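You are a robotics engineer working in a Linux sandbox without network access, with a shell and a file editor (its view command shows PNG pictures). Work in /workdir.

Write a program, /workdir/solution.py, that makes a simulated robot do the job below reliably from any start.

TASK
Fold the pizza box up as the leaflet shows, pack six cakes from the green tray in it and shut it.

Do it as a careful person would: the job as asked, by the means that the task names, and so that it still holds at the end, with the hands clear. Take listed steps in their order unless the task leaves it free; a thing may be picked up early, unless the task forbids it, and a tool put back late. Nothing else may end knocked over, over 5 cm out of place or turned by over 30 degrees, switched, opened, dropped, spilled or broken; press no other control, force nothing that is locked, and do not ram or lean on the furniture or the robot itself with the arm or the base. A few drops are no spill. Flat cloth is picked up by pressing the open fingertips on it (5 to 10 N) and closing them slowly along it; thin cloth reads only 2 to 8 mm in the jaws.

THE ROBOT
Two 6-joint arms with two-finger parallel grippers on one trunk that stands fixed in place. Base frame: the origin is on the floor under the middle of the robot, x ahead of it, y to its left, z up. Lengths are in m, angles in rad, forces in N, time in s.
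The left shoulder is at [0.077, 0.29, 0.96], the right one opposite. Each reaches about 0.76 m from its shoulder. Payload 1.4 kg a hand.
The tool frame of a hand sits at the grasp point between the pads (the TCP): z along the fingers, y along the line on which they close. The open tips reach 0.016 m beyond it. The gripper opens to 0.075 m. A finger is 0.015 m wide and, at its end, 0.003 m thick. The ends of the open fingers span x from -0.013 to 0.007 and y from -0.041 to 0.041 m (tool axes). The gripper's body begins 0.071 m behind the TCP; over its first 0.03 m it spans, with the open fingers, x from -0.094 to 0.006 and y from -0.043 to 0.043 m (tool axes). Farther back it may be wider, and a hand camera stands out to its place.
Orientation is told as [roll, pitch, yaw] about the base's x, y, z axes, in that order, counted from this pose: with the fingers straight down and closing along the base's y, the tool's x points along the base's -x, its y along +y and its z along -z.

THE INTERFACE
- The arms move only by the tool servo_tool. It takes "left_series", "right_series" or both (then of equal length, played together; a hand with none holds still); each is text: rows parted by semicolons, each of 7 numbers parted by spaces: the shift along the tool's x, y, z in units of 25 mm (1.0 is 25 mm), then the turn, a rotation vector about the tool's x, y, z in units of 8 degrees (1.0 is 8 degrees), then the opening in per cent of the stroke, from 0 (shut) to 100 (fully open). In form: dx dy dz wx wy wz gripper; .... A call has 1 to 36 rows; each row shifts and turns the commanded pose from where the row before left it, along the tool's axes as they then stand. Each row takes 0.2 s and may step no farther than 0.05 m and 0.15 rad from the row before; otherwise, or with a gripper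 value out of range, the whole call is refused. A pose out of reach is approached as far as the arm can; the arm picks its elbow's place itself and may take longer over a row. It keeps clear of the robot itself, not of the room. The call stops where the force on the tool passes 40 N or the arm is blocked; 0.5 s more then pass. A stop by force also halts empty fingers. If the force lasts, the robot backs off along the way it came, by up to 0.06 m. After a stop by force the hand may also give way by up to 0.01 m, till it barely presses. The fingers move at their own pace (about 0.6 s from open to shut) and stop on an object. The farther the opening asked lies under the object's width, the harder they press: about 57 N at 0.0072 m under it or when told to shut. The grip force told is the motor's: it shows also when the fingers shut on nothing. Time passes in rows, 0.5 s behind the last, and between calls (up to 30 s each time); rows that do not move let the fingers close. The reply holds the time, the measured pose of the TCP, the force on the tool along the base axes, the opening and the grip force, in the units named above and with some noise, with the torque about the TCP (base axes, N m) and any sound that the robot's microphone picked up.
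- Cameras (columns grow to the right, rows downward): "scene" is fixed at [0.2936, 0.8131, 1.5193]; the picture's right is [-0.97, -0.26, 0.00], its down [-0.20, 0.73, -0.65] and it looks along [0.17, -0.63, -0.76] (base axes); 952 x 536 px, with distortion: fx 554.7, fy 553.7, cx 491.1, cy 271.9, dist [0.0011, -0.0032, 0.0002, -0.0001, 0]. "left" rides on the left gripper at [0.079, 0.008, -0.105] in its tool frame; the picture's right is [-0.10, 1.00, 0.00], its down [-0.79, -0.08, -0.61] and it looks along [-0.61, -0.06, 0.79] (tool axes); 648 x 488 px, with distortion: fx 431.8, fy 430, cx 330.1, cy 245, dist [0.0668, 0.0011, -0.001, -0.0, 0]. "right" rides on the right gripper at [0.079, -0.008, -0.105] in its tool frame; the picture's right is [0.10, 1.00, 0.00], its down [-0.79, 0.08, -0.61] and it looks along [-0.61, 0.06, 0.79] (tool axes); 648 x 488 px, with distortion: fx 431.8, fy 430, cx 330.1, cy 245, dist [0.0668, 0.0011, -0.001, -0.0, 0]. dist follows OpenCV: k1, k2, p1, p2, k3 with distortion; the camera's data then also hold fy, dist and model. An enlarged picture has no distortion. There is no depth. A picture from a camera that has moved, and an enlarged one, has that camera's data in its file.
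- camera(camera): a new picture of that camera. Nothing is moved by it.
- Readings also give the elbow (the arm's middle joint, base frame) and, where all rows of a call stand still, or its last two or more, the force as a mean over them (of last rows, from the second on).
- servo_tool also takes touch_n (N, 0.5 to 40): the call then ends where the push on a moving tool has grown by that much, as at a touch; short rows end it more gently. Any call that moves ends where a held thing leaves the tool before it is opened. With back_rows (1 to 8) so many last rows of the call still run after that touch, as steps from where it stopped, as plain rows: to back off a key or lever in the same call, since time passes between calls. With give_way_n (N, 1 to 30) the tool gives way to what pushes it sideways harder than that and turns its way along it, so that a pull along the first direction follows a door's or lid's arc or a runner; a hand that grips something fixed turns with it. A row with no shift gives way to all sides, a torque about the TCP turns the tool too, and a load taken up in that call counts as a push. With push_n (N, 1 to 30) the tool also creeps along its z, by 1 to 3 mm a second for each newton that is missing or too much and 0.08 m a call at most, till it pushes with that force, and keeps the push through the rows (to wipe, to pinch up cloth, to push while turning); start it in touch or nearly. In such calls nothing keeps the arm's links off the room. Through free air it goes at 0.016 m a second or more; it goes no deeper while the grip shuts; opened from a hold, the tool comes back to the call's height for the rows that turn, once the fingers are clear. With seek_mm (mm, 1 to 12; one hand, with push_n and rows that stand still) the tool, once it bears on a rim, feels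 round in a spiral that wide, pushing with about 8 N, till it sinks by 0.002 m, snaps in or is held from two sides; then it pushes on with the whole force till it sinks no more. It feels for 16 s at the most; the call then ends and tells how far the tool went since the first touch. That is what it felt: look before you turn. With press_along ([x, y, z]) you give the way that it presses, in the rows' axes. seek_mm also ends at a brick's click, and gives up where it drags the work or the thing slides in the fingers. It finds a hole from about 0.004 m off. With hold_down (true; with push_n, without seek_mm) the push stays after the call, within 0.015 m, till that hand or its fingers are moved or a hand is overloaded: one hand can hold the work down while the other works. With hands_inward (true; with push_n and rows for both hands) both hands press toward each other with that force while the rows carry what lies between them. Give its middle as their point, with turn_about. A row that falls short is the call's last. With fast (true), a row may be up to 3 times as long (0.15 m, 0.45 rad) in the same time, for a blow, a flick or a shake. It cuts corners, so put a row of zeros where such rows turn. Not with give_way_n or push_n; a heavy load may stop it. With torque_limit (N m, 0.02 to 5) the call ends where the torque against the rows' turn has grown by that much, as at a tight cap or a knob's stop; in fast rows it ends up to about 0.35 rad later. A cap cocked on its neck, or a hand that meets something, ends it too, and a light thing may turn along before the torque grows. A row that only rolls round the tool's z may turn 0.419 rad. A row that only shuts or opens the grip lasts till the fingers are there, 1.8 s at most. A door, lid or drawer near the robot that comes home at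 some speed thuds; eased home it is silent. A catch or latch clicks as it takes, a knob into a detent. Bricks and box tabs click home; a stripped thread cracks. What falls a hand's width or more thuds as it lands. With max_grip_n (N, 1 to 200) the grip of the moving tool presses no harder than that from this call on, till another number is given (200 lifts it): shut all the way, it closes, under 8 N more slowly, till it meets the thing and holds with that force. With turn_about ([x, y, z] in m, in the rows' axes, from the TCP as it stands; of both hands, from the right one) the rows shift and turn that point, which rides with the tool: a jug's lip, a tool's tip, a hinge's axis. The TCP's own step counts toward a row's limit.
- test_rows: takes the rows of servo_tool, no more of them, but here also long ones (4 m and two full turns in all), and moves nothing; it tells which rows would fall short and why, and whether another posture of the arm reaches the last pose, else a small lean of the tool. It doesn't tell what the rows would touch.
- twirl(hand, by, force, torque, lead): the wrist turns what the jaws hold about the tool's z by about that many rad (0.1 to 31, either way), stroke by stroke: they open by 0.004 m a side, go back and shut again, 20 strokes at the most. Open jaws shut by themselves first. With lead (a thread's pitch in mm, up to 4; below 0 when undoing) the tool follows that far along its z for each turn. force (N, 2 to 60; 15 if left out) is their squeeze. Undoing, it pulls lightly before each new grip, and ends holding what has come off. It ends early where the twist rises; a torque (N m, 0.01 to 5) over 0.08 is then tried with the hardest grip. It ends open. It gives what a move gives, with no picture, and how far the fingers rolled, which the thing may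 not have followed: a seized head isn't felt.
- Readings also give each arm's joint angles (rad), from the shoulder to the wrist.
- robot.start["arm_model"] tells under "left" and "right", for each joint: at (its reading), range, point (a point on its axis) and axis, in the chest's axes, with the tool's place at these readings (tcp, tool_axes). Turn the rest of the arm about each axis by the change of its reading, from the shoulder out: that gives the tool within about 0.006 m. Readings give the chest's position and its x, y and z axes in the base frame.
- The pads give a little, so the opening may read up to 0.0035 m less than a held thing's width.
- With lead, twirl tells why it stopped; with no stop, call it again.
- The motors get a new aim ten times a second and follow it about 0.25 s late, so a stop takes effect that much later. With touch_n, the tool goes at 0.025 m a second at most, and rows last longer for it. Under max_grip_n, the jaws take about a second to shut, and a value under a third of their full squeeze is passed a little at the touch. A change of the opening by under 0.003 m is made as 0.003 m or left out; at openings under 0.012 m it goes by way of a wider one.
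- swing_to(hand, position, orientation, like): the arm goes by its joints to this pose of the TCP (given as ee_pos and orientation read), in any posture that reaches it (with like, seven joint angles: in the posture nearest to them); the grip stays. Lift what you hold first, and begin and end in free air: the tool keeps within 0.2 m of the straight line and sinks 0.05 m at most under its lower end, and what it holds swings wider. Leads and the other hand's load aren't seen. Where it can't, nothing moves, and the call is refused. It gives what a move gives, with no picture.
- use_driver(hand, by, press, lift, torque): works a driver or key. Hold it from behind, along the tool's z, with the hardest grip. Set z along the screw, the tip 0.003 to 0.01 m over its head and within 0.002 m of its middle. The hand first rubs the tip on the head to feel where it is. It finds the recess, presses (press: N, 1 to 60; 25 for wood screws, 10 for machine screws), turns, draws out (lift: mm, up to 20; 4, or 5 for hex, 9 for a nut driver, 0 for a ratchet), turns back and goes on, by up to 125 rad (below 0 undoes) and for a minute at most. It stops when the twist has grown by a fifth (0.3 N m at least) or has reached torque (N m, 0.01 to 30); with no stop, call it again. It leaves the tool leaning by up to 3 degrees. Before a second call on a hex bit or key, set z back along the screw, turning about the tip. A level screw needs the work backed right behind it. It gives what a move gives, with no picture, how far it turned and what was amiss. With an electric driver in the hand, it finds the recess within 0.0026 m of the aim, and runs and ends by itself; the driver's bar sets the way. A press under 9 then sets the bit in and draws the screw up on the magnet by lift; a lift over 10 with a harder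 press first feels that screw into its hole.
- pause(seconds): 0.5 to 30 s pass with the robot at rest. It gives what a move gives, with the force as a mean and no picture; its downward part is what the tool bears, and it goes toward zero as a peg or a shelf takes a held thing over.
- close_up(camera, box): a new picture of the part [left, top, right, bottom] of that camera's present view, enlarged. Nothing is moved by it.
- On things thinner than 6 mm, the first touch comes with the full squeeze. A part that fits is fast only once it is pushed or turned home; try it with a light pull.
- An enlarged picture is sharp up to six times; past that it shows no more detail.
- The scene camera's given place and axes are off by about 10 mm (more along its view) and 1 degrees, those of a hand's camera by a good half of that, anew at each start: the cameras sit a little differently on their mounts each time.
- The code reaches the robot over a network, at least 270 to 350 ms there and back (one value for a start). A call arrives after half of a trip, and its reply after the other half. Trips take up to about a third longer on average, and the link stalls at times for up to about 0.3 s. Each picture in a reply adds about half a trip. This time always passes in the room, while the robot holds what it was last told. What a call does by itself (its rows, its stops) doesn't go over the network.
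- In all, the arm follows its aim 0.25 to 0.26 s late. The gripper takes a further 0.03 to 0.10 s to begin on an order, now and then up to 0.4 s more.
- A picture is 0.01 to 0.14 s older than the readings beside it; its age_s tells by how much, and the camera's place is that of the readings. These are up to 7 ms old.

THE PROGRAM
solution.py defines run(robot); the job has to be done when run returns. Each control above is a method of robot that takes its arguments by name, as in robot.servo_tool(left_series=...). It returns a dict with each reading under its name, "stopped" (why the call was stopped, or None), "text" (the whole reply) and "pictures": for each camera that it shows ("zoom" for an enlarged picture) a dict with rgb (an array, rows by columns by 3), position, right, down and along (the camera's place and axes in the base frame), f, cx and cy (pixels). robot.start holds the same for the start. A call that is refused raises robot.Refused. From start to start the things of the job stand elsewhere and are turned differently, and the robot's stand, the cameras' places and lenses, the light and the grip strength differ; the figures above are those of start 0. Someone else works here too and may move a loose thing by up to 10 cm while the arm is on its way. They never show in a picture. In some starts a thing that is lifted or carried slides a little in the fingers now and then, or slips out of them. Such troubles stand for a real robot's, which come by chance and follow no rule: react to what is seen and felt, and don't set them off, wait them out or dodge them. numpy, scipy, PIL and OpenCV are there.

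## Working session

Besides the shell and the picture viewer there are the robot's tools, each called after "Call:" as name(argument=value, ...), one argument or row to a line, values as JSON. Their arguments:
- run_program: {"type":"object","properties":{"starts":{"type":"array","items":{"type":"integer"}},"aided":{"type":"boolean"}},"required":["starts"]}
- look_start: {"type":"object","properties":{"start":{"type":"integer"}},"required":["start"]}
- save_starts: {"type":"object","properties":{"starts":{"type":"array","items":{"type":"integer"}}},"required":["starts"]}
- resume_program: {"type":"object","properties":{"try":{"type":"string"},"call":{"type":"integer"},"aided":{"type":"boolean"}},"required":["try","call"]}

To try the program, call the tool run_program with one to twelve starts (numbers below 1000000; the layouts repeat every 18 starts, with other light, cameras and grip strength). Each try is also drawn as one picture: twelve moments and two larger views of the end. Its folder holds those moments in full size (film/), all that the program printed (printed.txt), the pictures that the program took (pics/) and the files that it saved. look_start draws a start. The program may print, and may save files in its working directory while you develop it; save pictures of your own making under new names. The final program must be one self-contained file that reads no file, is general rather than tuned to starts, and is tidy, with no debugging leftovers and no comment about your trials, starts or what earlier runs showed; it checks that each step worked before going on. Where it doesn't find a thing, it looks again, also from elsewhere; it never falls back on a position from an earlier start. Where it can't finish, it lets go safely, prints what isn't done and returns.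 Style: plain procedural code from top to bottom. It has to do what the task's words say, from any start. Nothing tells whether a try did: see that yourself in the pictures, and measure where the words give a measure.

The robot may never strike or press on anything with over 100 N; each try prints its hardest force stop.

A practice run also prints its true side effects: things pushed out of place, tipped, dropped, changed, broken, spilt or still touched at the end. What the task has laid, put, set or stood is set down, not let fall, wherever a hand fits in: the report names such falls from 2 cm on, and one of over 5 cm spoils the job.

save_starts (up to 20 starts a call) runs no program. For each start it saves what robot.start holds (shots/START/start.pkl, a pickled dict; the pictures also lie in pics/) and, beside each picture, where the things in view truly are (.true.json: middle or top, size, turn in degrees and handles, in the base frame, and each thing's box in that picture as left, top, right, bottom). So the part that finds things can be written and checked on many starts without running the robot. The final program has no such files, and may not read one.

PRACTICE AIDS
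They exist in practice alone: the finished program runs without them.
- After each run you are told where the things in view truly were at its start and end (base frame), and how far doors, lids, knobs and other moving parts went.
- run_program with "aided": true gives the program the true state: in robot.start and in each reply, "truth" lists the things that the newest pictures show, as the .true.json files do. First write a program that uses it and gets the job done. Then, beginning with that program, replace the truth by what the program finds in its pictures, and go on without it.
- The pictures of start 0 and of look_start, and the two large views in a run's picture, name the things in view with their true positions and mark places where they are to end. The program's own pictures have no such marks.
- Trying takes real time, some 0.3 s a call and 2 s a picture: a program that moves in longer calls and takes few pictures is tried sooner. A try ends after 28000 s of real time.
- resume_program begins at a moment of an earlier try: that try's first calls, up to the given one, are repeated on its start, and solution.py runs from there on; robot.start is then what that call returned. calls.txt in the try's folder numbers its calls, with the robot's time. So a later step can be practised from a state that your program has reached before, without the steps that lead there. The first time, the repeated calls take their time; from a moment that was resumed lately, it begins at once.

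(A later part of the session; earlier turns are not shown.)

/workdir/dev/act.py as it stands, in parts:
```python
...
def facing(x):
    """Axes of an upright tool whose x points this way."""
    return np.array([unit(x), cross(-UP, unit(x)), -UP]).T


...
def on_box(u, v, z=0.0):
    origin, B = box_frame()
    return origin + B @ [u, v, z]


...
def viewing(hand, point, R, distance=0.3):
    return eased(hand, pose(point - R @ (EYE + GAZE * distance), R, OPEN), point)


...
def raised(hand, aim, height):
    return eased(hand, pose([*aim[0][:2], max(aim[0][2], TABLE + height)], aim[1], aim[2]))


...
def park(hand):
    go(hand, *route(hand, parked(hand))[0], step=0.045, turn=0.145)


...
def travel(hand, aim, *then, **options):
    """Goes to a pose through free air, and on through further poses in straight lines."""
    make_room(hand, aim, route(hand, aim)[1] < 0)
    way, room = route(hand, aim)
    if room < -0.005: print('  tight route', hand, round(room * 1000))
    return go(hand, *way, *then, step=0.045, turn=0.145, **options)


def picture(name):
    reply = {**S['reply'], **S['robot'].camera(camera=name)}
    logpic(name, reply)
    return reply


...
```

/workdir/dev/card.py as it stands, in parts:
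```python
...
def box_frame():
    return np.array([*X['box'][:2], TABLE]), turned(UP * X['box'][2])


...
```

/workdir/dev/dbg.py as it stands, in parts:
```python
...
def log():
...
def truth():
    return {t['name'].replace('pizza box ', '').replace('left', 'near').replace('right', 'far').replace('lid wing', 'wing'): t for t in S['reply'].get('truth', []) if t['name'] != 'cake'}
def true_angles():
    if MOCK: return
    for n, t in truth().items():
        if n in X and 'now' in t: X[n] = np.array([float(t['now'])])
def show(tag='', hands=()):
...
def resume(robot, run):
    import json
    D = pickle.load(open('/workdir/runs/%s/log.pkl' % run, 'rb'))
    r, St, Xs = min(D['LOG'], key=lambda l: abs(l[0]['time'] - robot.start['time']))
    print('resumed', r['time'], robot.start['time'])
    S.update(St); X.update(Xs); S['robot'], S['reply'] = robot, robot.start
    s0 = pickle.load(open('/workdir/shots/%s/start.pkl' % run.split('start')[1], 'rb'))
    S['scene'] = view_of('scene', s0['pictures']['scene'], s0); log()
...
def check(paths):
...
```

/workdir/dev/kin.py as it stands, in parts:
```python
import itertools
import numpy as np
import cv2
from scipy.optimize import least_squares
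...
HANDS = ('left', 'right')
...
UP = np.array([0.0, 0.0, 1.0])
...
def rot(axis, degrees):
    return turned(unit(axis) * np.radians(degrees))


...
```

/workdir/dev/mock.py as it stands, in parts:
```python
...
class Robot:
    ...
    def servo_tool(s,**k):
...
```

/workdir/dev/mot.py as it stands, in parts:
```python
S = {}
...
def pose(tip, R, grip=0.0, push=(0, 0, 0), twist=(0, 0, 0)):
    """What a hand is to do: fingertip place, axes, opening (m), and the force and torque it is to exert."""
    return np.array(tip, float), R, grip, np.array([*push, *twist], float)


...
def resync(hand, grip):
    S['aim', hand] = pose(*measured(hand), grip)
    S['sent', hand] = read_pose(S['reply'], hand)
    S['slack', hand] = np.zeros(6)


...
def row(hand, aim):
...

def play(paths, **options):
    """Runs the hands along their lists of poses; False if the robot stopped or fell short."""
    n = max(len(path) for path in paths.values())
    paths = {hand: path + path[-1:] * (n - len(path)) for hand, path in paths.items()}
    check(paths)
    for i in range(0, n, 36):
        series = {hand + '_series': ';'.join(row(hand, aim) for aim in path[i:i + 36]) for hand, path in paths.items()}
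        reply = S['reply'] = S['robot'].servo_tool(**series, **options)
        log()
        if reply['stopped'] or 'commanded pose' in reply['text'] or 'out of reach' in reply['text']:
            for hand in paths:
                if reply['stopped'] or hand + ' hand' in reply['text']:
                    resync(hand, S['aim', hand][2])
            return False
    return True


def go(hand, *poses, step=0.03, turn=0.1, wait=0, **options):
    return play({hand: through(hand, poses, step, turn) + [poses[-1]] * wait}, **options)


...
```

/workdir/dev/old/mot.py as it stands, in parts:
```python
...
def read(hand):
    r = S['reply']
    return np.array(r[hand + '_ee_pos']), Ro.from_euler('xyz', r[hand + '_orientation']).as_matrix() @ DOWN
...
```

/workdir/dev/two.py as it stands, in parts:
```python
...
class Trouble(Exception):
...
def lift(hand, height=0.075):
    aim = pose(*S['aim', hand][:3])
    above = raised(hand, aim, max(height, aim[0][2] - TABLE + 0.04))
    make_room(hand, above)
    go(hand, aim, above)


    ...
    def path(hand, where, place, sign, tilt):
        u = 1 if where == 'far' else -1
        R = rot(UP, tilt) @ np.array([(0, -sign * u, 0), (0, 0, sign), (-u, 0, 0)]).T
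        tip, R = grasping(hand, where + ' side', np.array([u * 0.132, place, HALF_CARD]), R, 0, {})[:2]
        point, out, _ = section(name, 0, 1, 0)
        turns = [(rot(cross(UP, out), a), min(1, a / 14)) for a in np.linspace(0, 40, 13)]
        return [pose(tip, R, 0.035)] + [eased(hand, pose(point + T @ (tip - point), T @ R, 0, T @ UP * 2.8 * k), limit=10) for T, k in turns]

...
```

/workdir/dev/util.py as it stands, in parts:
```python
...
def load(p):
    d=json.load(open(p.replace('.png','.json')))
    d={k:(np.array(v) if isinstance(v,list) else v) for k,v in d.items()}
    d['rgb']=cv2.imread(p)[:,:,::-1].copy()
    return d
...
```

Call:
resume_program(
  try="041_start3",
  call=141,
  aided=true,
)

```text
start 3: the program ran to its end; ended at 480 s after 59 calls; force stops 0; side effects: none; picture: runs/047_start3/film.png
truly, at the start (base frame, m): pizza box middle [0.435, 0.186, 0.741], turned 6.0 degrees; cake middle [0.452, -0.251, 0.758], turned -1.0 degrees; pizza box inside top [0.435, 0.188, 0.743], turned 6.0 degrees; cake middle [0.454, -0.173, 0.758], turned -1.0 degrees; cake middle [0.376, -0.093, 0.758], turned -1.0 degrees; cake middle [0.374, -0.171, 0.758], turned -1.0 degrees; cake middle [0.372, -0.249, 0.758], turned -1.0 degrees; cake middle [0.456, -0.095, 0.758], turned -1.0 degrees; green tray middle [0.414, -0.172, 0.747], turned -1.0 degrees; pizza box left front ear middle [0.32, 0.066, 0.741], turned to -0.0 degrees (shut 90.0, open 0.0); pizza box left side middle [0.308, 0.173, 0.741], turned to 0.0 degrees (shut 90.0, open 0.0); pizza box front wall middle [0.446, 0.08, 0.741], turned to -0.0 degrees (shut 90.0, open 0.0); pizza box wall top middle [0.449, 0.051, 0.741], turned to -0.0 degrees (shut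 90.0, open 0.0); pizza box left back ear middle [0.297, 0.279, 0.741], turned to 0.0 degrees (shut 90.0, open 0.0); pizza box inner wall middle [0.452, 0.023, 0.741], turned to -0.0 degrees (shut 90.0, open 0.0); pizza box back wall middle [0.424, 0.293, 0.741], turned to -0.0 degrees (shut 90.0, open 0.0)
truly, at the end (base frame, m): pizza box middle [0.415, 0.241, 0.741], turned 10.0 degrees; cake middle [0.452, -0.251, 0.758], turned -1.0 degrees; pizza box inside top [0.415, 0.243, 0.743], turned 10.0 degrees; cake middle [0.454, -0.173, 0.758], turned -1.0 degrees; cake middle [0.376, -0.093, 0.758], turned -1.0 degrees; cake middle [0.374, -0.171, 0.758], turned -1.0 degrees; cake middle [0.372, -0.249, 0.758], turned -1.0 degrees; cake middle [0.456, -0.095, 0.758], turned -1.0 degrees; pizza box wall top middle [0.429, 0.164, 0.794], turned to 69.8 degrees (shut 90.0, open 0.0); pizza box right side middle [0.516, 0.26, 0.767], turned to 88.4 degrees (shut 90.0, open 0.0); pizza box inner wall middle [0.429, 0.168, 0.77], turned to 108.6 degrees (shut 90.0, open 0.0); pizza box left front ear middle [0.358, 0.151, 0.767], turned to 89.6 degrees (shut 90.0, open 0.0); pizza box front wall middle [0.43, 0.161, 0.767], turned to 89.8 degrees (shut 90.0, open 0.0); pizza box back wall middle [0.396, 0.347, 0.742], turned to 0.0 degrees (shut 90.0, open 0.0); pizza box left side middle [0.315, 0.223, 0.767], turned to 89.8 degrees (shut 90.0, open 0.0); pizza box right front ear middle [0.501, 0.178, 0.768], turned to 89.6 degrees (shut 90.0, open 0.0)
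truly, parts that move: pizza box left front ear turns from 90 (shut) to 0 (open) degrees: -0 at the start, -0 to 114.2 on the way, 89.6 at the end; pizza box left side turns from 90 (shut) to 0 (open) degrees: 0 at the start, 0 to 89.9 on the way, 89.8 at the end; pizza box front wall turns from 90 (shut) to 0 (open) degrees: -0 at the start, -0 to 93.4 on the way, 89.8 at the end; pizza box wall top turns from 90 (shut) to 0 (open) degrees: -0 at the start, -0.4 to 96 on the way, 69.8 at the end; pizza box left back ear turns from 90 (shut) to 0 (open) degrees: 0 at the start, -32.1 to 0 on the way, -32 at the end; pizza box inner wall turns from 90 (shut) to 0 (open) degrees: -0 at the start, -0 to 109.7 on the way, 108.6 at the end; pizza box back wall turns from 90 (shut) to 0 (open) degrees: -0 at the start, -1.9 to 0.1 on the way, 0 at the end; pizza box right front ear turns from 90 (shut) to 0 (open) degrees: 77.7 at the start, 77 to 110 on the way, 89.6 at the end
resumed 357.6 357.6
look [-3.3 -6.6 -1. ] [0.27 0.85] t=371 box 414,241,11/0 NBE=-32 NFE=78 FFE=78 NS=86
grip t=381 FS=82 | [-108   54   31] d[-5 -1 -1] r[0 1 1] F[-1  1  6] g2
tipped t=384 box 418,222,10/41 FW=41 NFE=82 BW=-2 | [-104    4  112] d[-1  1  0] r[1 0 0] F[-1  3 -4] g2
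front wall t=394 box 415,242,10/0 FW=8 NFE=78 BW=-0
look [-5.5 -5.4 -0.3] [0.73 0.41] t=403 FBE=-8
table [119   0] F[0 6] t=413 FW=2
reached 92 F2 [-4 97] F[4 0] t=420 IW=6 WT=7 FS=77 FW=87 NFE=89 FFE=89 NS=82
off [92 65] F[-2 -1] t=423 IW=1 WT=1 FW=44 NFE=78 FFE=78
front wall t=428 
look [-7.6 -6.9 -0.5] [0.6  0.42] t=436 
behind [101  55] F[0 1] t=443 
roll 30 [37 93] F[4 0] t=445 NFE=85 FW=70 FFE=83
roll 30 [-3 99] F[ 4 -1] t=447 IW=4 WT=5 NFE=90 FW=90 FFE=90
roll 30 [-18  97] F[4 2] t=449 IW=10 WT=12 NFE=107 FW=93 FS=76 FFE=100
roll 30 [-34  86] F[3 3] t=451 IW=13 WT=33 NFE=114 FFE=103
roll 30 [-39  66] F[5 7] t=452 WT=60 NFE=110 FS=81 FFE=110
roll 30 [14 83] F[-2 -1] t=454 IW=2 WT=32 NFE=85 FW=69 FFE=85
roll 30 [-20  78] F[4 2] t=456 IW=4 WT=41 NFE=94 FW=90 FFE=94
roll 36 [-28  69] F[0 8] t=458 IW=13 WT=51 NFE=100 FW=92 FFE=99
roll 55 [-32  56] F[-3 11] t=459 NFE=98 IW=44 NS=83 FS=83
roll 55 [-32  53] F[-1 11] t=461 IW=51 FFE=97
roll 41 [-30  18] F[2 4] t=463 NFE=90 IW=60 FW=88 WT=89 NS=89 FS=89 FFE=90
roll 26 [-24  10] F[-3  3] t=464 IW=63 WT=96
  >> stopped in row 4 (right hand): the held thing left the tool; the commanded pose is now the measured one
roll 15 [-11  10] F[0 0] t=467 FW=90 IW=109 WT=70
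shut 8.5 [-6 10] F[0 0] t=469 
open [-19  16] F[0 0] t=471 box 415,241,10/0 
rolled t=478 
look [-1.3 -3.9 -0.7] [0.39 0.51] t=478
```

View /workdir/runs/047_start3/film.png

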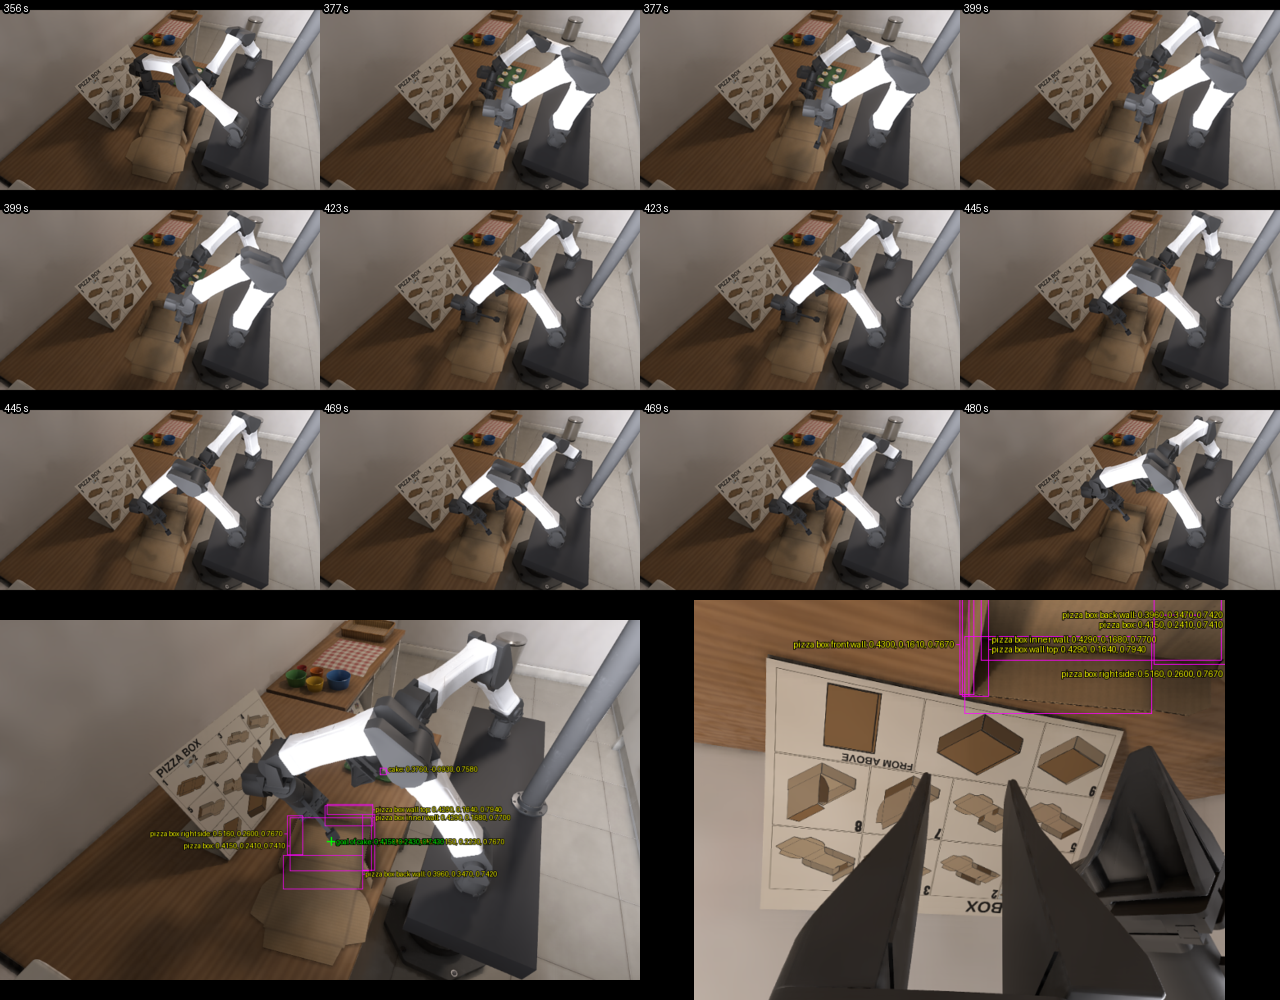

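```bash
cd /workdir && ls runs/047_start3 runs/047_start3/pics && tail -30 runs/047_start3/calls.txt && python3 -c "
import pickle
D=pickle.load(open('runs/047_start3/log.pkl','rb'))
for r,_,_ in D['LOG'][-12:]:
    print({k:v for k,v in r.items() if k not in ('truth','text') and not k.startswith(('left','chest','right_j','right_el'))})
print(D['LOG'][-8][0]['text'])
for t in D['PICS'][-1][1]['truth']: print(t)
"; grep -il "click" runs/*/printed.txt
```

```text
runs/047_start3:
calls.txt
film
film.png
log.pkl
pics
printed.txt
solution.py

runs/047_start3/pics:
181_left.json
181_left.png
182_right.json
182_right.png
183_zoom.json
183_zoom.png
198_left.json
198_left.png
199_right.json
199_right.png
200_zoom.json
200_zoom.png
213_left.json
213_left.png
214_right.json
214_right.png
215_zoom.json
215_zoom.png
240_left.json
240_left.png
241_right.json
241_right.png
242_zoom.json
242_zoom.png
171 433.0 s servo_tool
172 435.5 s servo_tool
173 435.9 s camera
174 436.4 s camera
175 437.0 s close_up
176 438.6 s servo_tool
177 441.5 s servo_tool
178 443.3 s servo_tool
179 445.3 s servo_tool
180 447.0 s servo_tool
181 448.7 s servo_tool
182 450.6 s servo_tool
183 452.3 s servo_tool
184 454.1 s servo_tool
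185 455.8 s servo_tool
186 457.6 s servo_tool
187 459.4 s servo_tool
188 461.1 s servo_tool
189 462.8 s servo_tool
190 464.4 s servo_tool
191 466.8 s servo_tool
192 469.1 s servo_tool
193 470.7 s servo_tool
194 472.6 s servo_tool
195 474.7 s servo_tool
196 476.1 s servo_tool
197 477.8 s servo_tool
198 478.2 s camera
199 478.7 s camera
200 479.4 s close_up
{'stopped': None, 'time': 457.6, 'right_ee_pos': [0.3781, 0.1626, 0.8268], 'right_orientation': [-0.136, -0.697, 0.258], 'right_wrist_force': [-0.2, 0.0, 8.3], 'right_wrist_torque': [0.13, 0.0, -0.02], 'right_grip_width': 0.0362, 'right_grip_force': 0.0, "right joints allow a turn about the tool's z of": [1.222, -2.793]}
{'stopped': None, 'time': 459.4, 'right_ee_pos': [0.3833, 0.1578, 0.8151], 'right_orientation': [-0.169, -0.714, 0.272], 'right_wrist_force': [-0.1, 3.0, 11.1], 'right_wrist_torque': [0.31, 0.06, 0.02], 'right_grip_width': 0.0553, 'right_grip_force': 0.1, "right joints allow a turn about the tool's z of": [1.222, -2.793]}
{'stopped': None, 'time': 461.1, 'right_ee_pos': [0.3834, 0.1562, 0.8089], 'right_orientation': [-0.044, -0.724, 0.182], 'right_wrist_force': [-2.0, 0.8, 11.0], 'right_wrist_torque': [0.25, -0.04, 0.05], 'right_grip_width': 0.0548, 'right_grip_force': 0.0, "right joints allow a turn about the tool's z of": [1.222, -2.967]}
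{'stopped': None, 'time': 462.8, 'right_ee_pos': [0.3779, 0.1608, 0.7729], 'right_orientation': [0.023, -0.691, 0.147], 'right_wrist_force': [-1.2, -1.9, 4.0], 'right_wrist_torque': [0.13, -0.05, 0.0], 'right_grip_width': 0.0413, 'right_grip_force': 1.1, "right joints allow a turn about the tool's z of": [1.222, -2.967]}
{'stopped': None, 'time': 464.4, 'right_ee_pos': [0.378, 0.1625, 0.7651], 'right_orientation': [0.035, -0.693, 0.143], 'right_wrist_force': [0.2, 2.6, 3.0], 'right_wrist_torque': [0.07, -0.02, 0.0], 'right_grip_width': 0.0265, 'right_grip_force': 1.3, "right joints allow a turn about the tool's z of": [1.222, -2.793]}
{'stopped': 'stopped in row 4 (right hand): the held thing left the tool; the commanded pose is now the measured one', 'time': 466.8, 'right_ee_pos': [0.3793, 0.1559, 0.7662], 'right_orientation': [0.033, -0.695, 0.139], 'right_wrist_force': [-0.5, 0.0, 0.5], 'right_wrist_torque': [0.01, -0.05, -0.03], 'right_grip_width': 0.015, 'right_grip_force': 0.1, "right joints allow a turn about the tool's z of": [1.222, -2.967], 'stopped in row 4 (right hand)': 'the held thing left the tool; the commanded pose is now the measured one'}
{'stopped': None, 'time': 469.1, 'right_ee_pos': [0.381, 0.1544, 0.7662], 'right_orientation': [0.023, -0.696, 0.154], 'right_wrist_force': [0.2, 0.4, 0.0], 'right_mean force': [-0.29, 0.03, 0.54], 'right_wrist_torque': [0.04, 0.11, -0.07], 'right_grip_width': 0.0085, 'right_grip_force': 36.8, "right joints allow a turn about the tool's z of": [1.222, -2.793]}
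{'stopped': None, 'time': 470.7, 'right_ee_pos': [0.3863, 0.1575, 0.7721], 'right_orientation': [0.028, -0.721, 0.145], 'right_wrist_force': [-0.1, 0.0, -0.4], 'right_mean force': [-0.33, 0.15, -0.6], 'right_wrist_torque': [0.03, 0.04, 0.01], 'right_grip_width': 0.0295, 'right_grip_force': 0.1, "right joints allow a turn about the tool's z of": [1.222, -2.793]}
{'stopped': None, 'time': 472.6, 'right_ee_pos': [0.3843, 0.1526, 0.8789], 'right_orientation': [0.011, -0.714, 0.159], 'right_wrist_force': [-1.2, -2.3, -2.1], 'right_wrist_torque': [0.08, 0.01, 0.0], 'right_grip_width': 0.0295, 'right_grip_force': 0.2, "right joints allow a turn about the tool's z of": [1.222, -2.793]}
{'stopped': None, 'time': 474.7, 'right_ee_pos': [0.3848, 0.1523, 0.8795], 'right_orientation': [0.012, -0.714, 0.159], 'right_wrist_force': [0.5, -0.6, -1.9], 'right_wrist_torque': [0.06, 0.0, -0.02], 'right_grip_width': 0.0295, 'right_grip_force': 0.0}
{'stopped': None, 'time': 476.1, 'right_ee_pos': [0.3847, 0.1513, 0.9181], 'right_orientation': [0.01, -0.712, 0.16], 'right_wrist_force': [-1.2, -3.1, -1.0], 'right_wrist_torque': [0.05, 0.01, 0.01], 'right_grip_width': 0.0295, 'right_grip_force': 0.0, "right joints allow a turn about the tool's z of": [1.222, -2.793]}
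{'stopped': None, 'time': 477.8, 'right_ee_pos': [0.3847, 0.1513, 0.9184], 'right_orientation': [0.011, -0.714, 0.159], 'right_wrist_force': [0.3, 0.3, -1.2], 'right_wrist_torque': [0.03, -0.03, -0.01], 'right_grip_width': 0.0295, 'right_grip_force': 0.1}
time: 464.4
left_ee_pos: [0.4128, 0.268, 0.7517]
left_orientation: [-0.466, -0.197, -0.499]
left_wrist_force: [0.4, 3.3, 21.0]
left_wrist_torque: [-0.06, 0.12, -0.03]
left_grip_width: 0.0
left_grip_force: 41.2
left_joint angles: [-0.068, 0.826, 0.0, 1.67, 0.752, 1.077, -0.641]
left_elbow: [0.2731, 0.3141, 1.139]
right_ee_pos: [0.378, 0.1625, 0.7651]
right_orientation: [0.035, -0.693, 0.143]
right_wrist_force: [0.2, 2.6, 3.0]
right_wrist_torque: [0.07, -0.02, 0.0]
right_grip_width: 0.0265
right_grip_force: 1.3
right_joint angles: [1.065, 1.037, 0.0, 1.216, 0.394, 2.079, 0.778]
right_elbow: [0.18, -0.084, 1.094]
right joints allow a turn about the tool's z of: [1.222, -2.793]
chest position: [-0.0002, 0.0001, 0.9599]
chest axes: [[1.0, 0.0, 0.0003], [0.0, 1.0, 0.0001], [-0.0003, -0.0001, 1.0]]
{'name': 'pizza box', 'centre': [0.415, 0.241, 0.741], 'size': [0.203, 0.163, 0.003], 'yaw': 10.0, 'tilt': 0, 'foot_top_z': [0.74, 0.743]}
{'name': 'cake', 'centre': [0.452, -0.251, 0.758], 'size': [0.046, 0.046, 0.028], 'yaw': -1.0, 'tilt': 0, 'foot_top_z': [0.744, 0.771]}
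{'name': 'pizza box inside', 'top': [0.415, 0.243, 0.743], 'size': [0.176, 0.126], 'yaw': 10.0}
{'name': 'cake', 'centre': [0.454, -0.173, 0.758], 'size': [0.046, 0.046, 0.028], 'yaw': -1.0, 'tilt': 0, 'foot_top_z': [0.744, 0.771]}
{'name': 'cake', 'centre': [0.376, -0.093, 0.758], 'size': [0.046, 0.046, 0.028], 'yaw': -1.0, 'tilt': 0, 'foot_top_z': [0.744, 0.771]}
{'name': 'cake', 'centre': [0.374, -0.171, 0.758], 'size': [0.046, 0.046, 0.028], 'yaw': -1.0, 'tilt': 0, 'foot_top_z': [0.744, 0.771]}
{'name': 'cake', 'centre': [0.372, -0.249, 0.758], 'size': [0.046, 0.046, 0.028], 'yaw': -1.0, 'tilt': 0, 'foot_top_z': [0.744, 0.771]}
{'name': 'cake', 'centre': [0.456, -0.095, 0.758], 'size': [0.046, 0.046, 0.028], 'yaw': -1.0, 'tilt': 0, 'foot_top_z': [0.744, 0.771]}
{'name': 'pizza box wall top', 'centre': [0.429, 0.164, 0.794], 'moves': 'turns', 'axis': [-0.98, -0.18, 0.0], 'pivot': [0.43, 0.161, 0.793], 'now': 69.8, 'shut_open': [90.0, 0.0]}
{'name': 'pizza box right side', 'centre': [0.516, 0.26, 0.767], 'moves': 'turns', 'axis': [0.18, -0.98, 0.0], 'pivot': [0.515, 0.26, 0.741], 'now': 88.4, 'shut_open': [90.0, 0.0]}
{'name': 'pizza box inner wall', 'centre': [0.429, 0.168, 0.77], 'handles': [[0.429, 0.169, 0.753]], 'moves': 'turns', 'axis': [-0.98, -0.18, 0.0], 'pivot': [0.429, 0.167, 0.795], 'now': 108.6, 'shut_open': [90.0, 0.0]}
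{'name': 'pizza box left front ear', 'centre': [0.358, 0.151, 0.767], 'handles': [[0.381, 0.155, 0.757]], 'moves': 'turns', 'axis': [0.0, 0.0, 1.0], 'pivot': [0.329, 0.146, 0.768], 'now': 89.6, 'shut_open': [90.0, 0.0]}
{'name': 'pizza box front wall', 'centre': [0.43, 0.161, 0.767], 'moves': 'turns', 'axis': [-0.98, -0.18, 0.0], 'pivot': [0.43, 0.161, 0.741], 'now': 89.8, 'shut_open': [90.0, 0.0]}
{'name': 'pizza box back wall', 'centre': [0.396, 0.347, 0.742], 'moves': 'turns', 'axis': [0.98, 0.18, 0.0], 'pivot': [0.4, 0.322, 0.741], 'now': 0.0, 'shut_open': [90.0, 0.0]}
{'name': 'pizza box left side', 'centre': [0.315, 0.223, 0.767], 'moves': 'turns', 'axis': [-0.18, 0.98, 0.0], 'pivot': [0.315, 0.223, 0.741], 'now': 89.8, 'shut_open': [90.0, 0.0]}
{'name': 'pizza box right front ear', 'centre': [0.501, 0.178, 0.768], 'handles': [[0.479, 0.173, 0.764]], 'moves': 'turns', 'axis': [-0.03, -0.01, -1.0], 'pivot': [0.53, 0.183, 0.768], 'now': 89.6, 'shut_open': [90.0, 0.0]}
```

```bash
cd /workdir && python3 -c "
import pickle
D=pickle.load(open('runs/047_start3/log.pkl','rb'))
for r,_,_ in D['LOG'][-9:]:
    print(r['time'], [ (t['name'][10:],t['now']) for t in r.get('truth',[]) if 'now' in t and ('wall' in t['name'])], r['right_grip_width'], r['right_grip_force'], [l for l in r['text'].split('\n') if 'ound' in l or 'lick' in l or 'hear' in l])
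print(D['LOG'][-7][0]['text'])
"; cat runs/046_start3/printed.txt | tail -22
```

```text
462.8 [('inner wall', 60.3), ('front wall', 88.2), ('wall top', 88.7), ('back wall', 0.1)] 0.0413 1.1 []
464.4 [('inner wall', 63.0), ('front wall', 89.3), ('wall top', 96.0), ('back wall', 0.1)] 0.0265 1.3 []
466.8 [('front wall', 89.8), ('inner wall', 109.1), ('wall top', 69.5), ('back wall', 0.1)] 0.015 0.1 []
469.1 [('front wall', 90.0), ('inner wall', 109.7), ('wall top', 70.4), ('back wall', 0.0)] 0.0085 36.8 []
470.7 [('inner wall', 108.6), ('front wall', 89.8), ('wall top', 69.8), ('back wall', 0.0)] 0.0295 0.1 []
472.6 [('back wall', 0.0), ('wall top', 69.8), ('inner wall', 108.6), ('front wall', 89.8)] 0.0295 0.2 []
474.7 [('back wall', 0.0), ('wall top', 69.8), ('inner wall', 108.6), ('front wall', 89.8)] 0.0295 0.0 []
476.1 [('back wall', 0.0), ('inner wall', 108.6), ('wall top', 69.8), ('front wall', 89.8)] 0.0295 0.0 []
477.8 [('wall top', 69.8), ('inner wall', 108.6), ('front wall', 89.8), ('back wall', 0.0)] 0.0295 0.1 []
time: 466.8
left_ee_pos: [0.4079, 0.2649, 0.758]
left_orientation: [-0.501, -0.185, -0.48]
left_wrist_force: [0.6, -0.2, 0.6]
left_wrist_torque: [-0.06, 0.04, 0.03]
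left_grip_width: 0.0
left_grip_force: 40.9
left_joint angles: [-0.07, 0.819, 0.0, 1.667, 0.787, 1.054, -0.632]
left_elbow: [0.2722, 0.3149, 1.1399]
right_ee_pos: [0.3793, 0.1559, 0.7662]
right_orientation: [0.033, -0.695, 0.139]
right_wrist_force: [-0.5, 0.0, 0.5]
right_wrist_torque: [0.01, -0.05, -0.03]
right_grip_width: 0.015
right_grip_force: 0.1
right_joint angles: [1.058, 1.014, 0.0, 1.257, 0.375, 2.08, 0.775]
right_elbow: [0.1799, -0.0871, 1.099]
right joints allow a turn about the tool's z of: [1.222, -2.967]
chest position: [0.0001, 0.0002, 0.9599]
chest axes: [[1.0, 0.0, 0.0], [0.0, 1.0, 0.0], [0.0, 0.0, 1.0]]
stopped in row 4 (right hand): the held thing left the tool; the commanded pose is now the measured one
roll 26 [-22   5] F[-2  4] t=471 IW=72
  >> stopped in row 4 (right hand): the held thing left the tool; the commanded pose is now the measured one
Traceback (most recent call last):
  File "solution.py", line 1044, in run
    raise_front(); roll_front(); look()
                   ~~~~~~~~~~^^
  File "solution.py", line 1034, in roll_front
    go(hand, *path[i:i + 4]); info('roll %.0f' % (S['reply'][hand + '_grip_width'] * 1000), hand, plane, -1)
    ~~^^^^^^^^^^^^^^^^^^^^^^
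  File "solution.py", line 448, in go
    return play({hand: through(hand, poses, step, turn) + [poses[-1]] * wait}, **options)
  File "solution.py", line 438, in play
    log()
    ~~~^^
  File "solution.py", line 634, in log
    LOG.append(({k: v for k, v in r.items() if k != 'pictures'}, *state())); dump(); raise SystemError('stopped')
                                                                                     ^^^^^^^^^^^^^^^^^^^^^^^^^^^^
SystemError: stopped
```

View /workdir/runs/047_start3/pics/242_zoom.png

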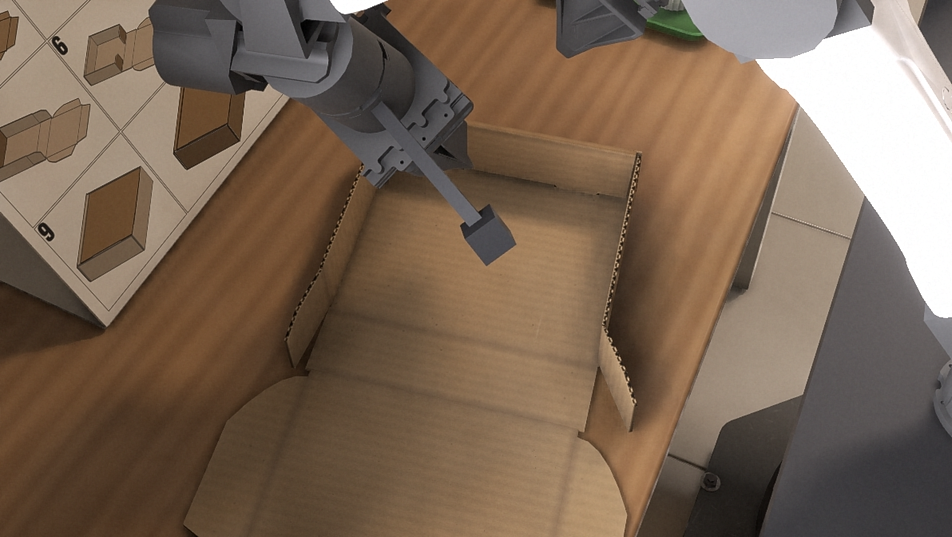

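```bash
cd /workdir && cat > dev/e21.py <<'E'


def run(robot):
    resume(robot, '047_start3'); true_angles()
    park('right')
    B = box_frame()[1]
    R = facing(B[:, 1])
    for u in (0.0, 0.055, -0.055):
        aim = pose(on_box(u, -0.075, 0.056), R)
        travel('left', raised('left', aim, 0.09)); show('over', ['left'])
        for f in (3, 8, 14, 20):
            go('left', pose(*aim[:3], -UP * f), step=0.008, wait=2); show('press %d' % f, ['left'])
            print([(t['now']) for n, t in sorted(truth().items()) if n in ('front wall', 'inner wall', 'wall top')])
        lift('left', 0.09); show('off')
    for v, z in ((-0.075, 0.0),):
        for u in (-0.055, 0.055):
            p = on_box(u, v, z)
            travel('left', viewing('left', p, rot(B[:, 0], -25) @ facing(B[:, 1]), 0.2), wait=1); picture('left')
E
sh dev/mk.sh e21.py; cat dev/mk.sh; python3 dev/mock.py 3 197 | grep -v '^-' | tail
```

```text
#!/bin/bash
cd /workdir; cat dev/kin.py dev/card.py dev/see.py dev/mot.py dev/act.py dev/dbg.py dev/two.py dev/$1 > solution.py; python3 -m py_compile solution.py
[89.8, 108.6, 69.8]
[89.8, 108.6, 69.8]
[89.8, 108.6, 69.8]
[89.8, 108.6, 69.8]
[89.8, 108.6, 69.8]
[89.8, 108.6, 69.8]
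[89.8, 108.6, 69.8]
[89.8, 108.6, 69.8]
[89.8, 108.6, 69.8]
mock: time 525 calls 21 pics 2
```

Call:
resume_program(
  try="047_start3",
  call=197,
  aided=true,
)

```text
start 3: the program ran to its end; ended at 525 s after 23 calls; force stops 0; side effects: none; picture: runs/048_start3/film.png
truly, at the start (base frame, m): pizza box middle [0.435, 0.186, 0.741], turned 6.0 degrees; cake middle [0.452, -0.251, 0.758], turned -1.0 degrees; pizza box inside top [0.435, 0.188, 0.743], turned 6.0 degrees; cake middle [0.454, -0.173, 0.758], turned -1.0 degrees; cake middle [0.376, -0.093, 0.758], turned -1.0 degrees; cake middle [0.374, -0.171, 0.758], turned -1.0 degrees; cake middle [0.372, -0.249, 0.758], turned -1.0 degrees; cake middle [0.456, -0.095, 0.758], turned -1.0 degrees; green tray middle [0.414, -0.172, 0.747], turned -1.0 degrees; pizza box left front ear middle [0.32, 0.066, 0.741], turned to -0.0 degrees (shut 90.0, open 0.0); pizza box left side middle [0.308, 0.173, 0.741], turned to 0.0 degrees (shut 90.0, open 0.0); pizza box front wall middle [0.446, 0.08, 0.741], turned to -0.0 degrees (shut 90.0, open 0.0); pizza box wall top middle [0.449, 0.051, 0.741], turned to -0.0 degrees (shut 90.0, open 0.0); pizza box left back ear middle [0.297, 0.279, 0.741], turned to 0.0 degrees (shut 90.0, open 0.0); pizza box inner wall middle [0.452, 0.023, 0.741], turned to -0.0 degrees (shut 90.0, open 0.0); pizza box back wall middle [0.424, 0.293, 0.741], turned to -0.0 degrees (shut 90.0, open 0.0)
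truly, at the end (base frame, m): pizza box middle [0.415, 0.241, 0.741], turned 10.0 degrees; cake middle [0.452, -0.251, 0.758], turned -1.0 degrees; pizza box inside top [0.415, 0.243, 0.743], turned 10.0 degrees; cake middle [0.454, -0.173, 0.758], turned -1.0 degrees; cake middle [0.376, -0.093, 0.758], turned -1.0 degrees; cake middle [0.374, -0.171, 0.758], turned -1.0 degrees; cake middle [0.372, -0.249, 0.758], turned -1.0 degrees; cake middle [0.456, -0.095, 0.758], turned -1.0 degrees; pizza box wall top middle [0.429, 0.164, 0.794], turned to 69.8 degrees (shut 90.0, open 0.0); pizza box right front ear middle [0.501, 0.178, 0.768], turned to 89.6 degrees (shut 90.0, open 0.0); pizza box inner wall middle [0.429, 0.168, 0.77], turned to 108.5 degrees (shut 90.0, open 0.0); pizza box right side middle [0.516, 0.26, 0.767], turned to 88.3 degrees (shut 90.0, open 0.0); pizza box front wall middle [0.43, 0.161, 0.767], turned to 89.8 degrees (shut 90.0, open 0.0); pizza box right back ear middle [0.5, 0.365, 0.767], turned to -7.7 degrees (shut 90.0, open 0.0); pizza box left side middle [0.315, 0.223, 0.767], turned to 89.8 degrees (shut 90.0, open 0.0); pizza box back wall middle [0.396, 0.347, 0.742], turned to 0.0 degrees (shut 90.0, open 0.0)
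truly, parts that move: pizza box left front ear turns from 90 (shut) to 0 (open) degrees: -0 at the start, -0 to 114.2 on the way, 89.6 at the end; pizza box left side turns from 90 (shut) to 0 (open) degrees: 0 at the start, 0 to 89.9 on the way, 89.8 at the end; pizza box front wall turns from 90 (shut) to 0 (open) degrees: -0 at the start, -0 to 93.4 on the way, 89.8 at the end; pizza box wall top turns from 90 (shut) to 0 (open) degrees: -0 at the start, -0.4 to 96 on the way, 69.8 at the end; pizza box left back ear turns from 90 (shut) to 0 (open) degrees: 0 at the start, -32.1 to 0 on the way, -31.9 at the end; pizza box inner wall turns from 90 (shut) to 0 (open) degrees: -0 at the start, -0 to 109.7 on the way, 108.5 at the end; pizza box back wall turns from 90 (shut) to 0 (open) degrees: -0 at the start, -1.9 to 0.1 on the way, 0 at the end; pizza box right front ear turns from 90 (shut) to 0 (open) degrees: 77.7 at the start, 77 to 110 on the way, 89.6 at the end
resumed 477.8 477.8
over t=485 box 415,241,10/0 WT=70 IW=109 FW=90 FFE=90 NFE=90 FS=88 NS=90 FBE=-8 NBE=-32 | [ 17 -77 145] d[17 -2 55] r[-4  2  3] F[-1  1 -1] g0
press 3 t=487  | [  7 -77 100] d[ 7 -2 44] r[-3  3  2] F[-1  1  2] g0
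[89.8, 108.6, 69.8]
press 8 t=489  | [  2 -76  90] d[ 2 -1 34] r[-3  4  2] F[0 1 1] g0
[89.8, 108.6, 69.8]
press 14 t=490  | [ -8 -76  74] d[-8 -1 18] r[-3  6  2] F[0 0 0] g0
[89.8, 108.6, 69.8]
press 20 t=492  | [-19 -76  61] d[-19  -1   5] r[-3  8  2] F[0 0 1] g0
[89.8, 108.6, 69.8]
off t=495 
over t=496  | [ 71 -75 143] d[16  0 53] r[-4  1  2] F[-4  2  0] g0
press 3 t=499  | [ 63 -74  99] d[ 8  1 43] r[-3  2  2] F[0 0 0] g0
[89.8, 108.6, 69.8]
press 8 t=500  | [ 57 -72  84] d[ 2  3 28] r[-3  4  2] F[0 0 0] g0
[89.8, 108.6, 69.8]
press 14 t=502  | [ 44 -71  65] d[-11   4   9] r[-3  7  2] F[ 0 -1  1] g0
[89.8, 108.6, 69.8]
press 20 t=504  | [ 36 -72  54] d[-19   3  -2] r[-3  9  2] F[ 3 -2  5] g0
[89.8, 108.5, 69.8]
off t=506 
over t=509  | [-40 -81 145] d[15 -6 55] r[-4  2  3] F[ 3 -3  1] g0
press 3 t=511  | [-45 -80 104] d[10 -5 48] r[-3  2  3] F[1 0 2] g0
[89.8, 108.5, 69.8]
press 8 t=513  | [-51 -78  94] d[ 4 -3 38] r[-3  3  3] F[0 0 2] g0
[89.8, 108.5, 69.8]
press 14 t=514  | [-59 -77  82] d[-4 -2 26] r[-3  5  3] F[1 0 0] g0
[89.8, 108.5, 69.8]
press 20 t=516  | [-69 -77  69] d[-14  -2  13] r[-3  7  3] F[ 0 -1  1] g0
[89.8, 108.5, 69.8]
off t=519
```

```bash
cd /workdir && python3 - <<'E'
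import re
s=open('dev/mot.py').read()
a=s.index('def play('); b=s.index('def go(')
s=s[:a]+'''def play(paths, carrying=False, **options):
    """Runs the hands along their lists of poses, while a hand that has none keeps up its push; False if the robot stopped or fell short."""
    paths = {hand: paths.get(hand, [S['aim', hand]]) for hand in HANDS if hand in paths or S['aim', hand][3].any()}
    done, n = 0, max(len(path) for path in paths.values())
    paths = {hand: path + path[-1:] * (n - len(path)) for hand, path in paths.items()}
    check(paths)
    while done < n:
        series = {hand + '_series': ';'.join(row(hand, aim) for aim in path[done:done + 36]) for hand, path in paths.items()}
        reply = S['reply'] = S['robot'].servo_tool(**series, **options)
        log()
        if reply['stopped'] or 'commanded pose' in reply['text'] or 'out of reach' in reply['text']:
            for hand in HANDS:
                if reply['stopped'] or hand + ' hand' in reply['text']:
                    resync(hand, S['aim', hand][2])
            slipped = re.search(r'row (\\d+).*left the tool', reply['stopped'] or '')
            if carrying or not slipped:
                return False
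            rest = {hand: path[done + int(slipped[1]) - 1:] for hand, path in paths.items()}
            return play({hand: path[:1] * 2 + path for hand, path in rest.items()}, **options)
        done += 36
    return True


'''+s[b:]
open('dev/mot.py','w').write(s)
s=open('dev/kin.py').read().replace('import itertools\n','import itertools\nimport re\n')
open('dev/kin.py','w').write(s)
s=open('dev/e21.py').read().replace("    park('right')\n","    resync('left', 0); S['sent', 'left'] = S['sent', 'left']; park('right')\n")
s=s.replace("    resync('left', 0); S['sent', 'left'] = S['sent', 'left']; park('right')\n","    resync('left', 0); park('right')\n")
open('dev/e21.py','w').write(s)
E
sh dev/mk.sh e21.py; python3 dev/mock.py 3 197 | grep -v '^-' | tail -3
```

```text
[89.8, 108.6, 69.8]
[89.8, 108.6, 69.8]
mock: time 525 calls 21 pics 2
```

Call:
resume_program(
  try="047_start3",
  call=197,
  aided=true,
)

```text
start 3: the program ran to its end; ended at 525 s after 23 calls; force stops 0; side effects: none; picture: runs/049_start3/film.png
truly, at the start (base frame, m): pizza box middle [0.435, 0.186, 0.741], turned 6.0 degrees; cake middle [0.452, -0.251, 0.758], turned -1.0 degrees; pizza box inside top [0.435, 0.188, 0.743], turned 6.0 degrees; cake middle [0.454, -0.173, 0.758], turned -1.0 degrees; cake middle [0.376, -0.093, 0.758], turned -1.0 degrees; cake middle [0.374, -0.171, 0.758], turned -1.0 degrees; cake middle [0.372, -0.249, 0.758], turned -1.0 degrees; cake middle [0.456, -0.095, 0.758], turned -1.0 degrees; green tray middle [0.414, -0.172, 0.747], turned -1.0 degrees; pizza box left front ear middle [0.32, 0.066, 0.741], turned to -0.0 degrees (shut 90.0, open 0.0); pizza box left side middle [0.308, 0.173, 0.741], turned to 0.0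 degrees (shut 90.0, open 0.0); pizza box front wall middle [0.446, 0.08, 0.741], turned to -0.0 degrees (shut 90.0, open 0.0); pizza box wall top middle [0.449, 0.051, 0.741], turned to -0.0 degrees (shut 90.0, open 0.0); pizza box left back ear middle [0.297, 0.279, 0.741], turned to 0.0 degrees (shut 90.0, open 0.0); pizza box inner wall middle [0.452, 0.023, 0.741], turned to -0.0 degrees (shut 90.0, open 0.0); pizza box back wall middle [0.424, 0.293, 0.741], turned to -0.0 degrees (shut 90.0, open 0.0)
truly, at the end (base frame, m): pizza box middle [0.415, 0.242, 0.741], turned 10.0 degrees; cake middle [0.452, -0.251, 0.758], turned -1.0 degrees; pizza box inside top [0.415, 0.243, 0.743], turned 10.0 degrees; cake middle [0.454, -0.173, 0.758], turned -1.0 degrees; cake middle [0.376, -0.093, 0.758], turned -1.0 degrees; cake middle [0.374, -0.171, 0.758], turned -1.0 degrees; cake middle [0.372, -0.249, 0.758], turned -1.0 degrees; cake middle [0.456, -0.095, 0.758], turned -1.0 degrees; pizza box right front ear middle [0.501, 0.178, 0.768], turned to 89.6 degrees (shut 90.0, open 0.0); pizza box wall top middle [0.429, 0.164, 0.794], turned to 70.1 degrees (shut 90.0, open 0.0); pizza box inner wall middle [0.429, 0.169, 0.77], turned to 106.9 degrees (shut 90.0, open 0.0); pizza box front wall middle [0.43, 0.161, 0.767], turned to 89.7 degrees (shut 90.0, open 0.0); pizza box right side middle [0.516, 0.26, 0.767], turned to 88.3 degrees (shut 90.0, open 0.0); pizza box left side middle [0.315, 0.223, 0.767], turned to 89.7 degrees (shut 90.0, open 0.0); pizza box right back ear middle [0.5, 0.366, 0.767], turned to -7.7 degrees (shut 90.0, open 0.0); pizza box back wall middle [0.396, 0.347, 0.741], turned to -0.0 degrees (shut 90.0, open 0.0)
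truly, parts that move: pizza box left front ear turns from 90 (shut) to 0 (open) degrees: -0 at the start, -0 to 89.6 on the way, 89.6 at the end; pizza box left side turns from 90 (shut) to 0 (open) degrees: 0 at the start, 0 to 89.8 on the way, 89.7 at the end; pizza box front wall turns from 90 (shut) to 0 (open) degrees: -0 at the start, -0 to 89.8 on the way, 89.7 at the end; pizza box wall top turns from 90 (shut) to 0 (open) degrees: -0 at the start, -0 to 70.5 on the way, 70.1 at the end; pizza box left back ear turns from 90 (shut) to 0 (open) degrees: 0 at the start, -31.9 to 0 on the way, -31.9 at the end; pizza box inner wall turns from 90 (shut) to 0 (open) degrees: -0 at the start, -0 to 108.6 on the way, 106.9 at the end; pizza box back wall turns from 90 (shut) to 0 (open) degrees: -0 at the start, -0 to -0 on the way, -0 at the end; pizza box right side turns from 90 (shut) to 0 (open) degrees: 88.4 at the start, 88.3 to 88.4 on the way, 88.3 at the end
resumed 477.8 477.8
over t=485 box 415,241,10/0 WT=70 IW=109 FW=90 NFE=90 NS=90 FS=88 NBE=-32 | [  3 -76  99] d[ 3 -1  9] r[-1 -1  0] F[ 3 -2  1] g0
press 3 t=487  | [ -1 -74  56] d[-1  1  0] r[0 0 0] F[0 0 2] g0
[89.8, 108.6, 69.8]
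press 8 t=489  | [ -2 -74  54] d[-2  1 -2] r[0 0 0] F[-1  1  7] g0
[89.8, 108.5, 69.8]
press 14 t=490  | [ -3 -74  53] d[-3  1 -3] r[0 0 0] F[ 0  1 13] g0
[89.8, 108.3, 69.9]
press 20 t=492  | [ -3 -75  53] d[-3  0 -3] r[0 0 0] F[ 0  1 19] g0
[89.8, 108.1, 70.0]
off t=495 FBE=-8
over t=496  | [ 59 -74 101] d[ 4  1 11] r[ 0 -1  0] F[-4  2  0] g0
press 3 t=499  | [ 54 -72  55] d[-1  3 -1] r[0 0 0] F[ 0 -1  1] g0
[89.8, 108.1, 69.9]
press 8 t=500  | [ 54 -73  54] d[-1  2 -2] r[0 0 0] F[1 0 7] g0
[89.8, 108.0, 69.9]
press 14 t=502  | [ 53 -73  53] d[-2  2 -3] r[0 0 0] F[-1  0 13] g0
[89.7, 107.7, 70.1]
press 20 t=504 box 415,242,10/0  | [ 53 -73  52] d[-2  2 -4] r[0 0 0] F[ 1  0 21] g0
[89.7, 107.5, 70.2]
off t=506 
over t=509  | [-52 -76  97] d[ 3 -1  7] r[ 0 -1  1] F[ 2 -3  0] g0
press 3 t=511  | [-54 -74  56] d[1 1 0] r[0 0 1] F[1 0 1] g0
[89.7, 107.5, 70.1]
press 8 t=513  | [-55 -74  54] d[ 0  1 -2] r[0 0 0] F[ 1 -1  9] g0
[89.7, 107.4, 70.1]
press 14 t=514 IW=107 | [-55 -74  53] d[ 0  1 -3] r[0 0 1] F[ 1  0 14] g0
[89.7, 107.1, 70.3]
press 20 t=516  | [-56 -75  53] d[-1  0 -3] r[0 0 0] F[ 1 -1 20] g0
[89.7, 106.8, 70.5]
off t=519
```

```bash
cd /workdir && ls runs/049_start3/pics/ && python3 -c "
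import cv2,glob,numpy as np
f=sorted(glob.glob('runs/049_start3/pics/*left.png'))[-2:]
cv2.imwrite('/tmp/a.png',np.hstack([cv2.resize(cv2.imread(x)[:400],None,fx=1.4,fy=1.4,interpolation=cv2.INTER_CUBIC) for x in f]))"
```

```text
263_left.json
263_left.png
265_left.json
265_left.png
```

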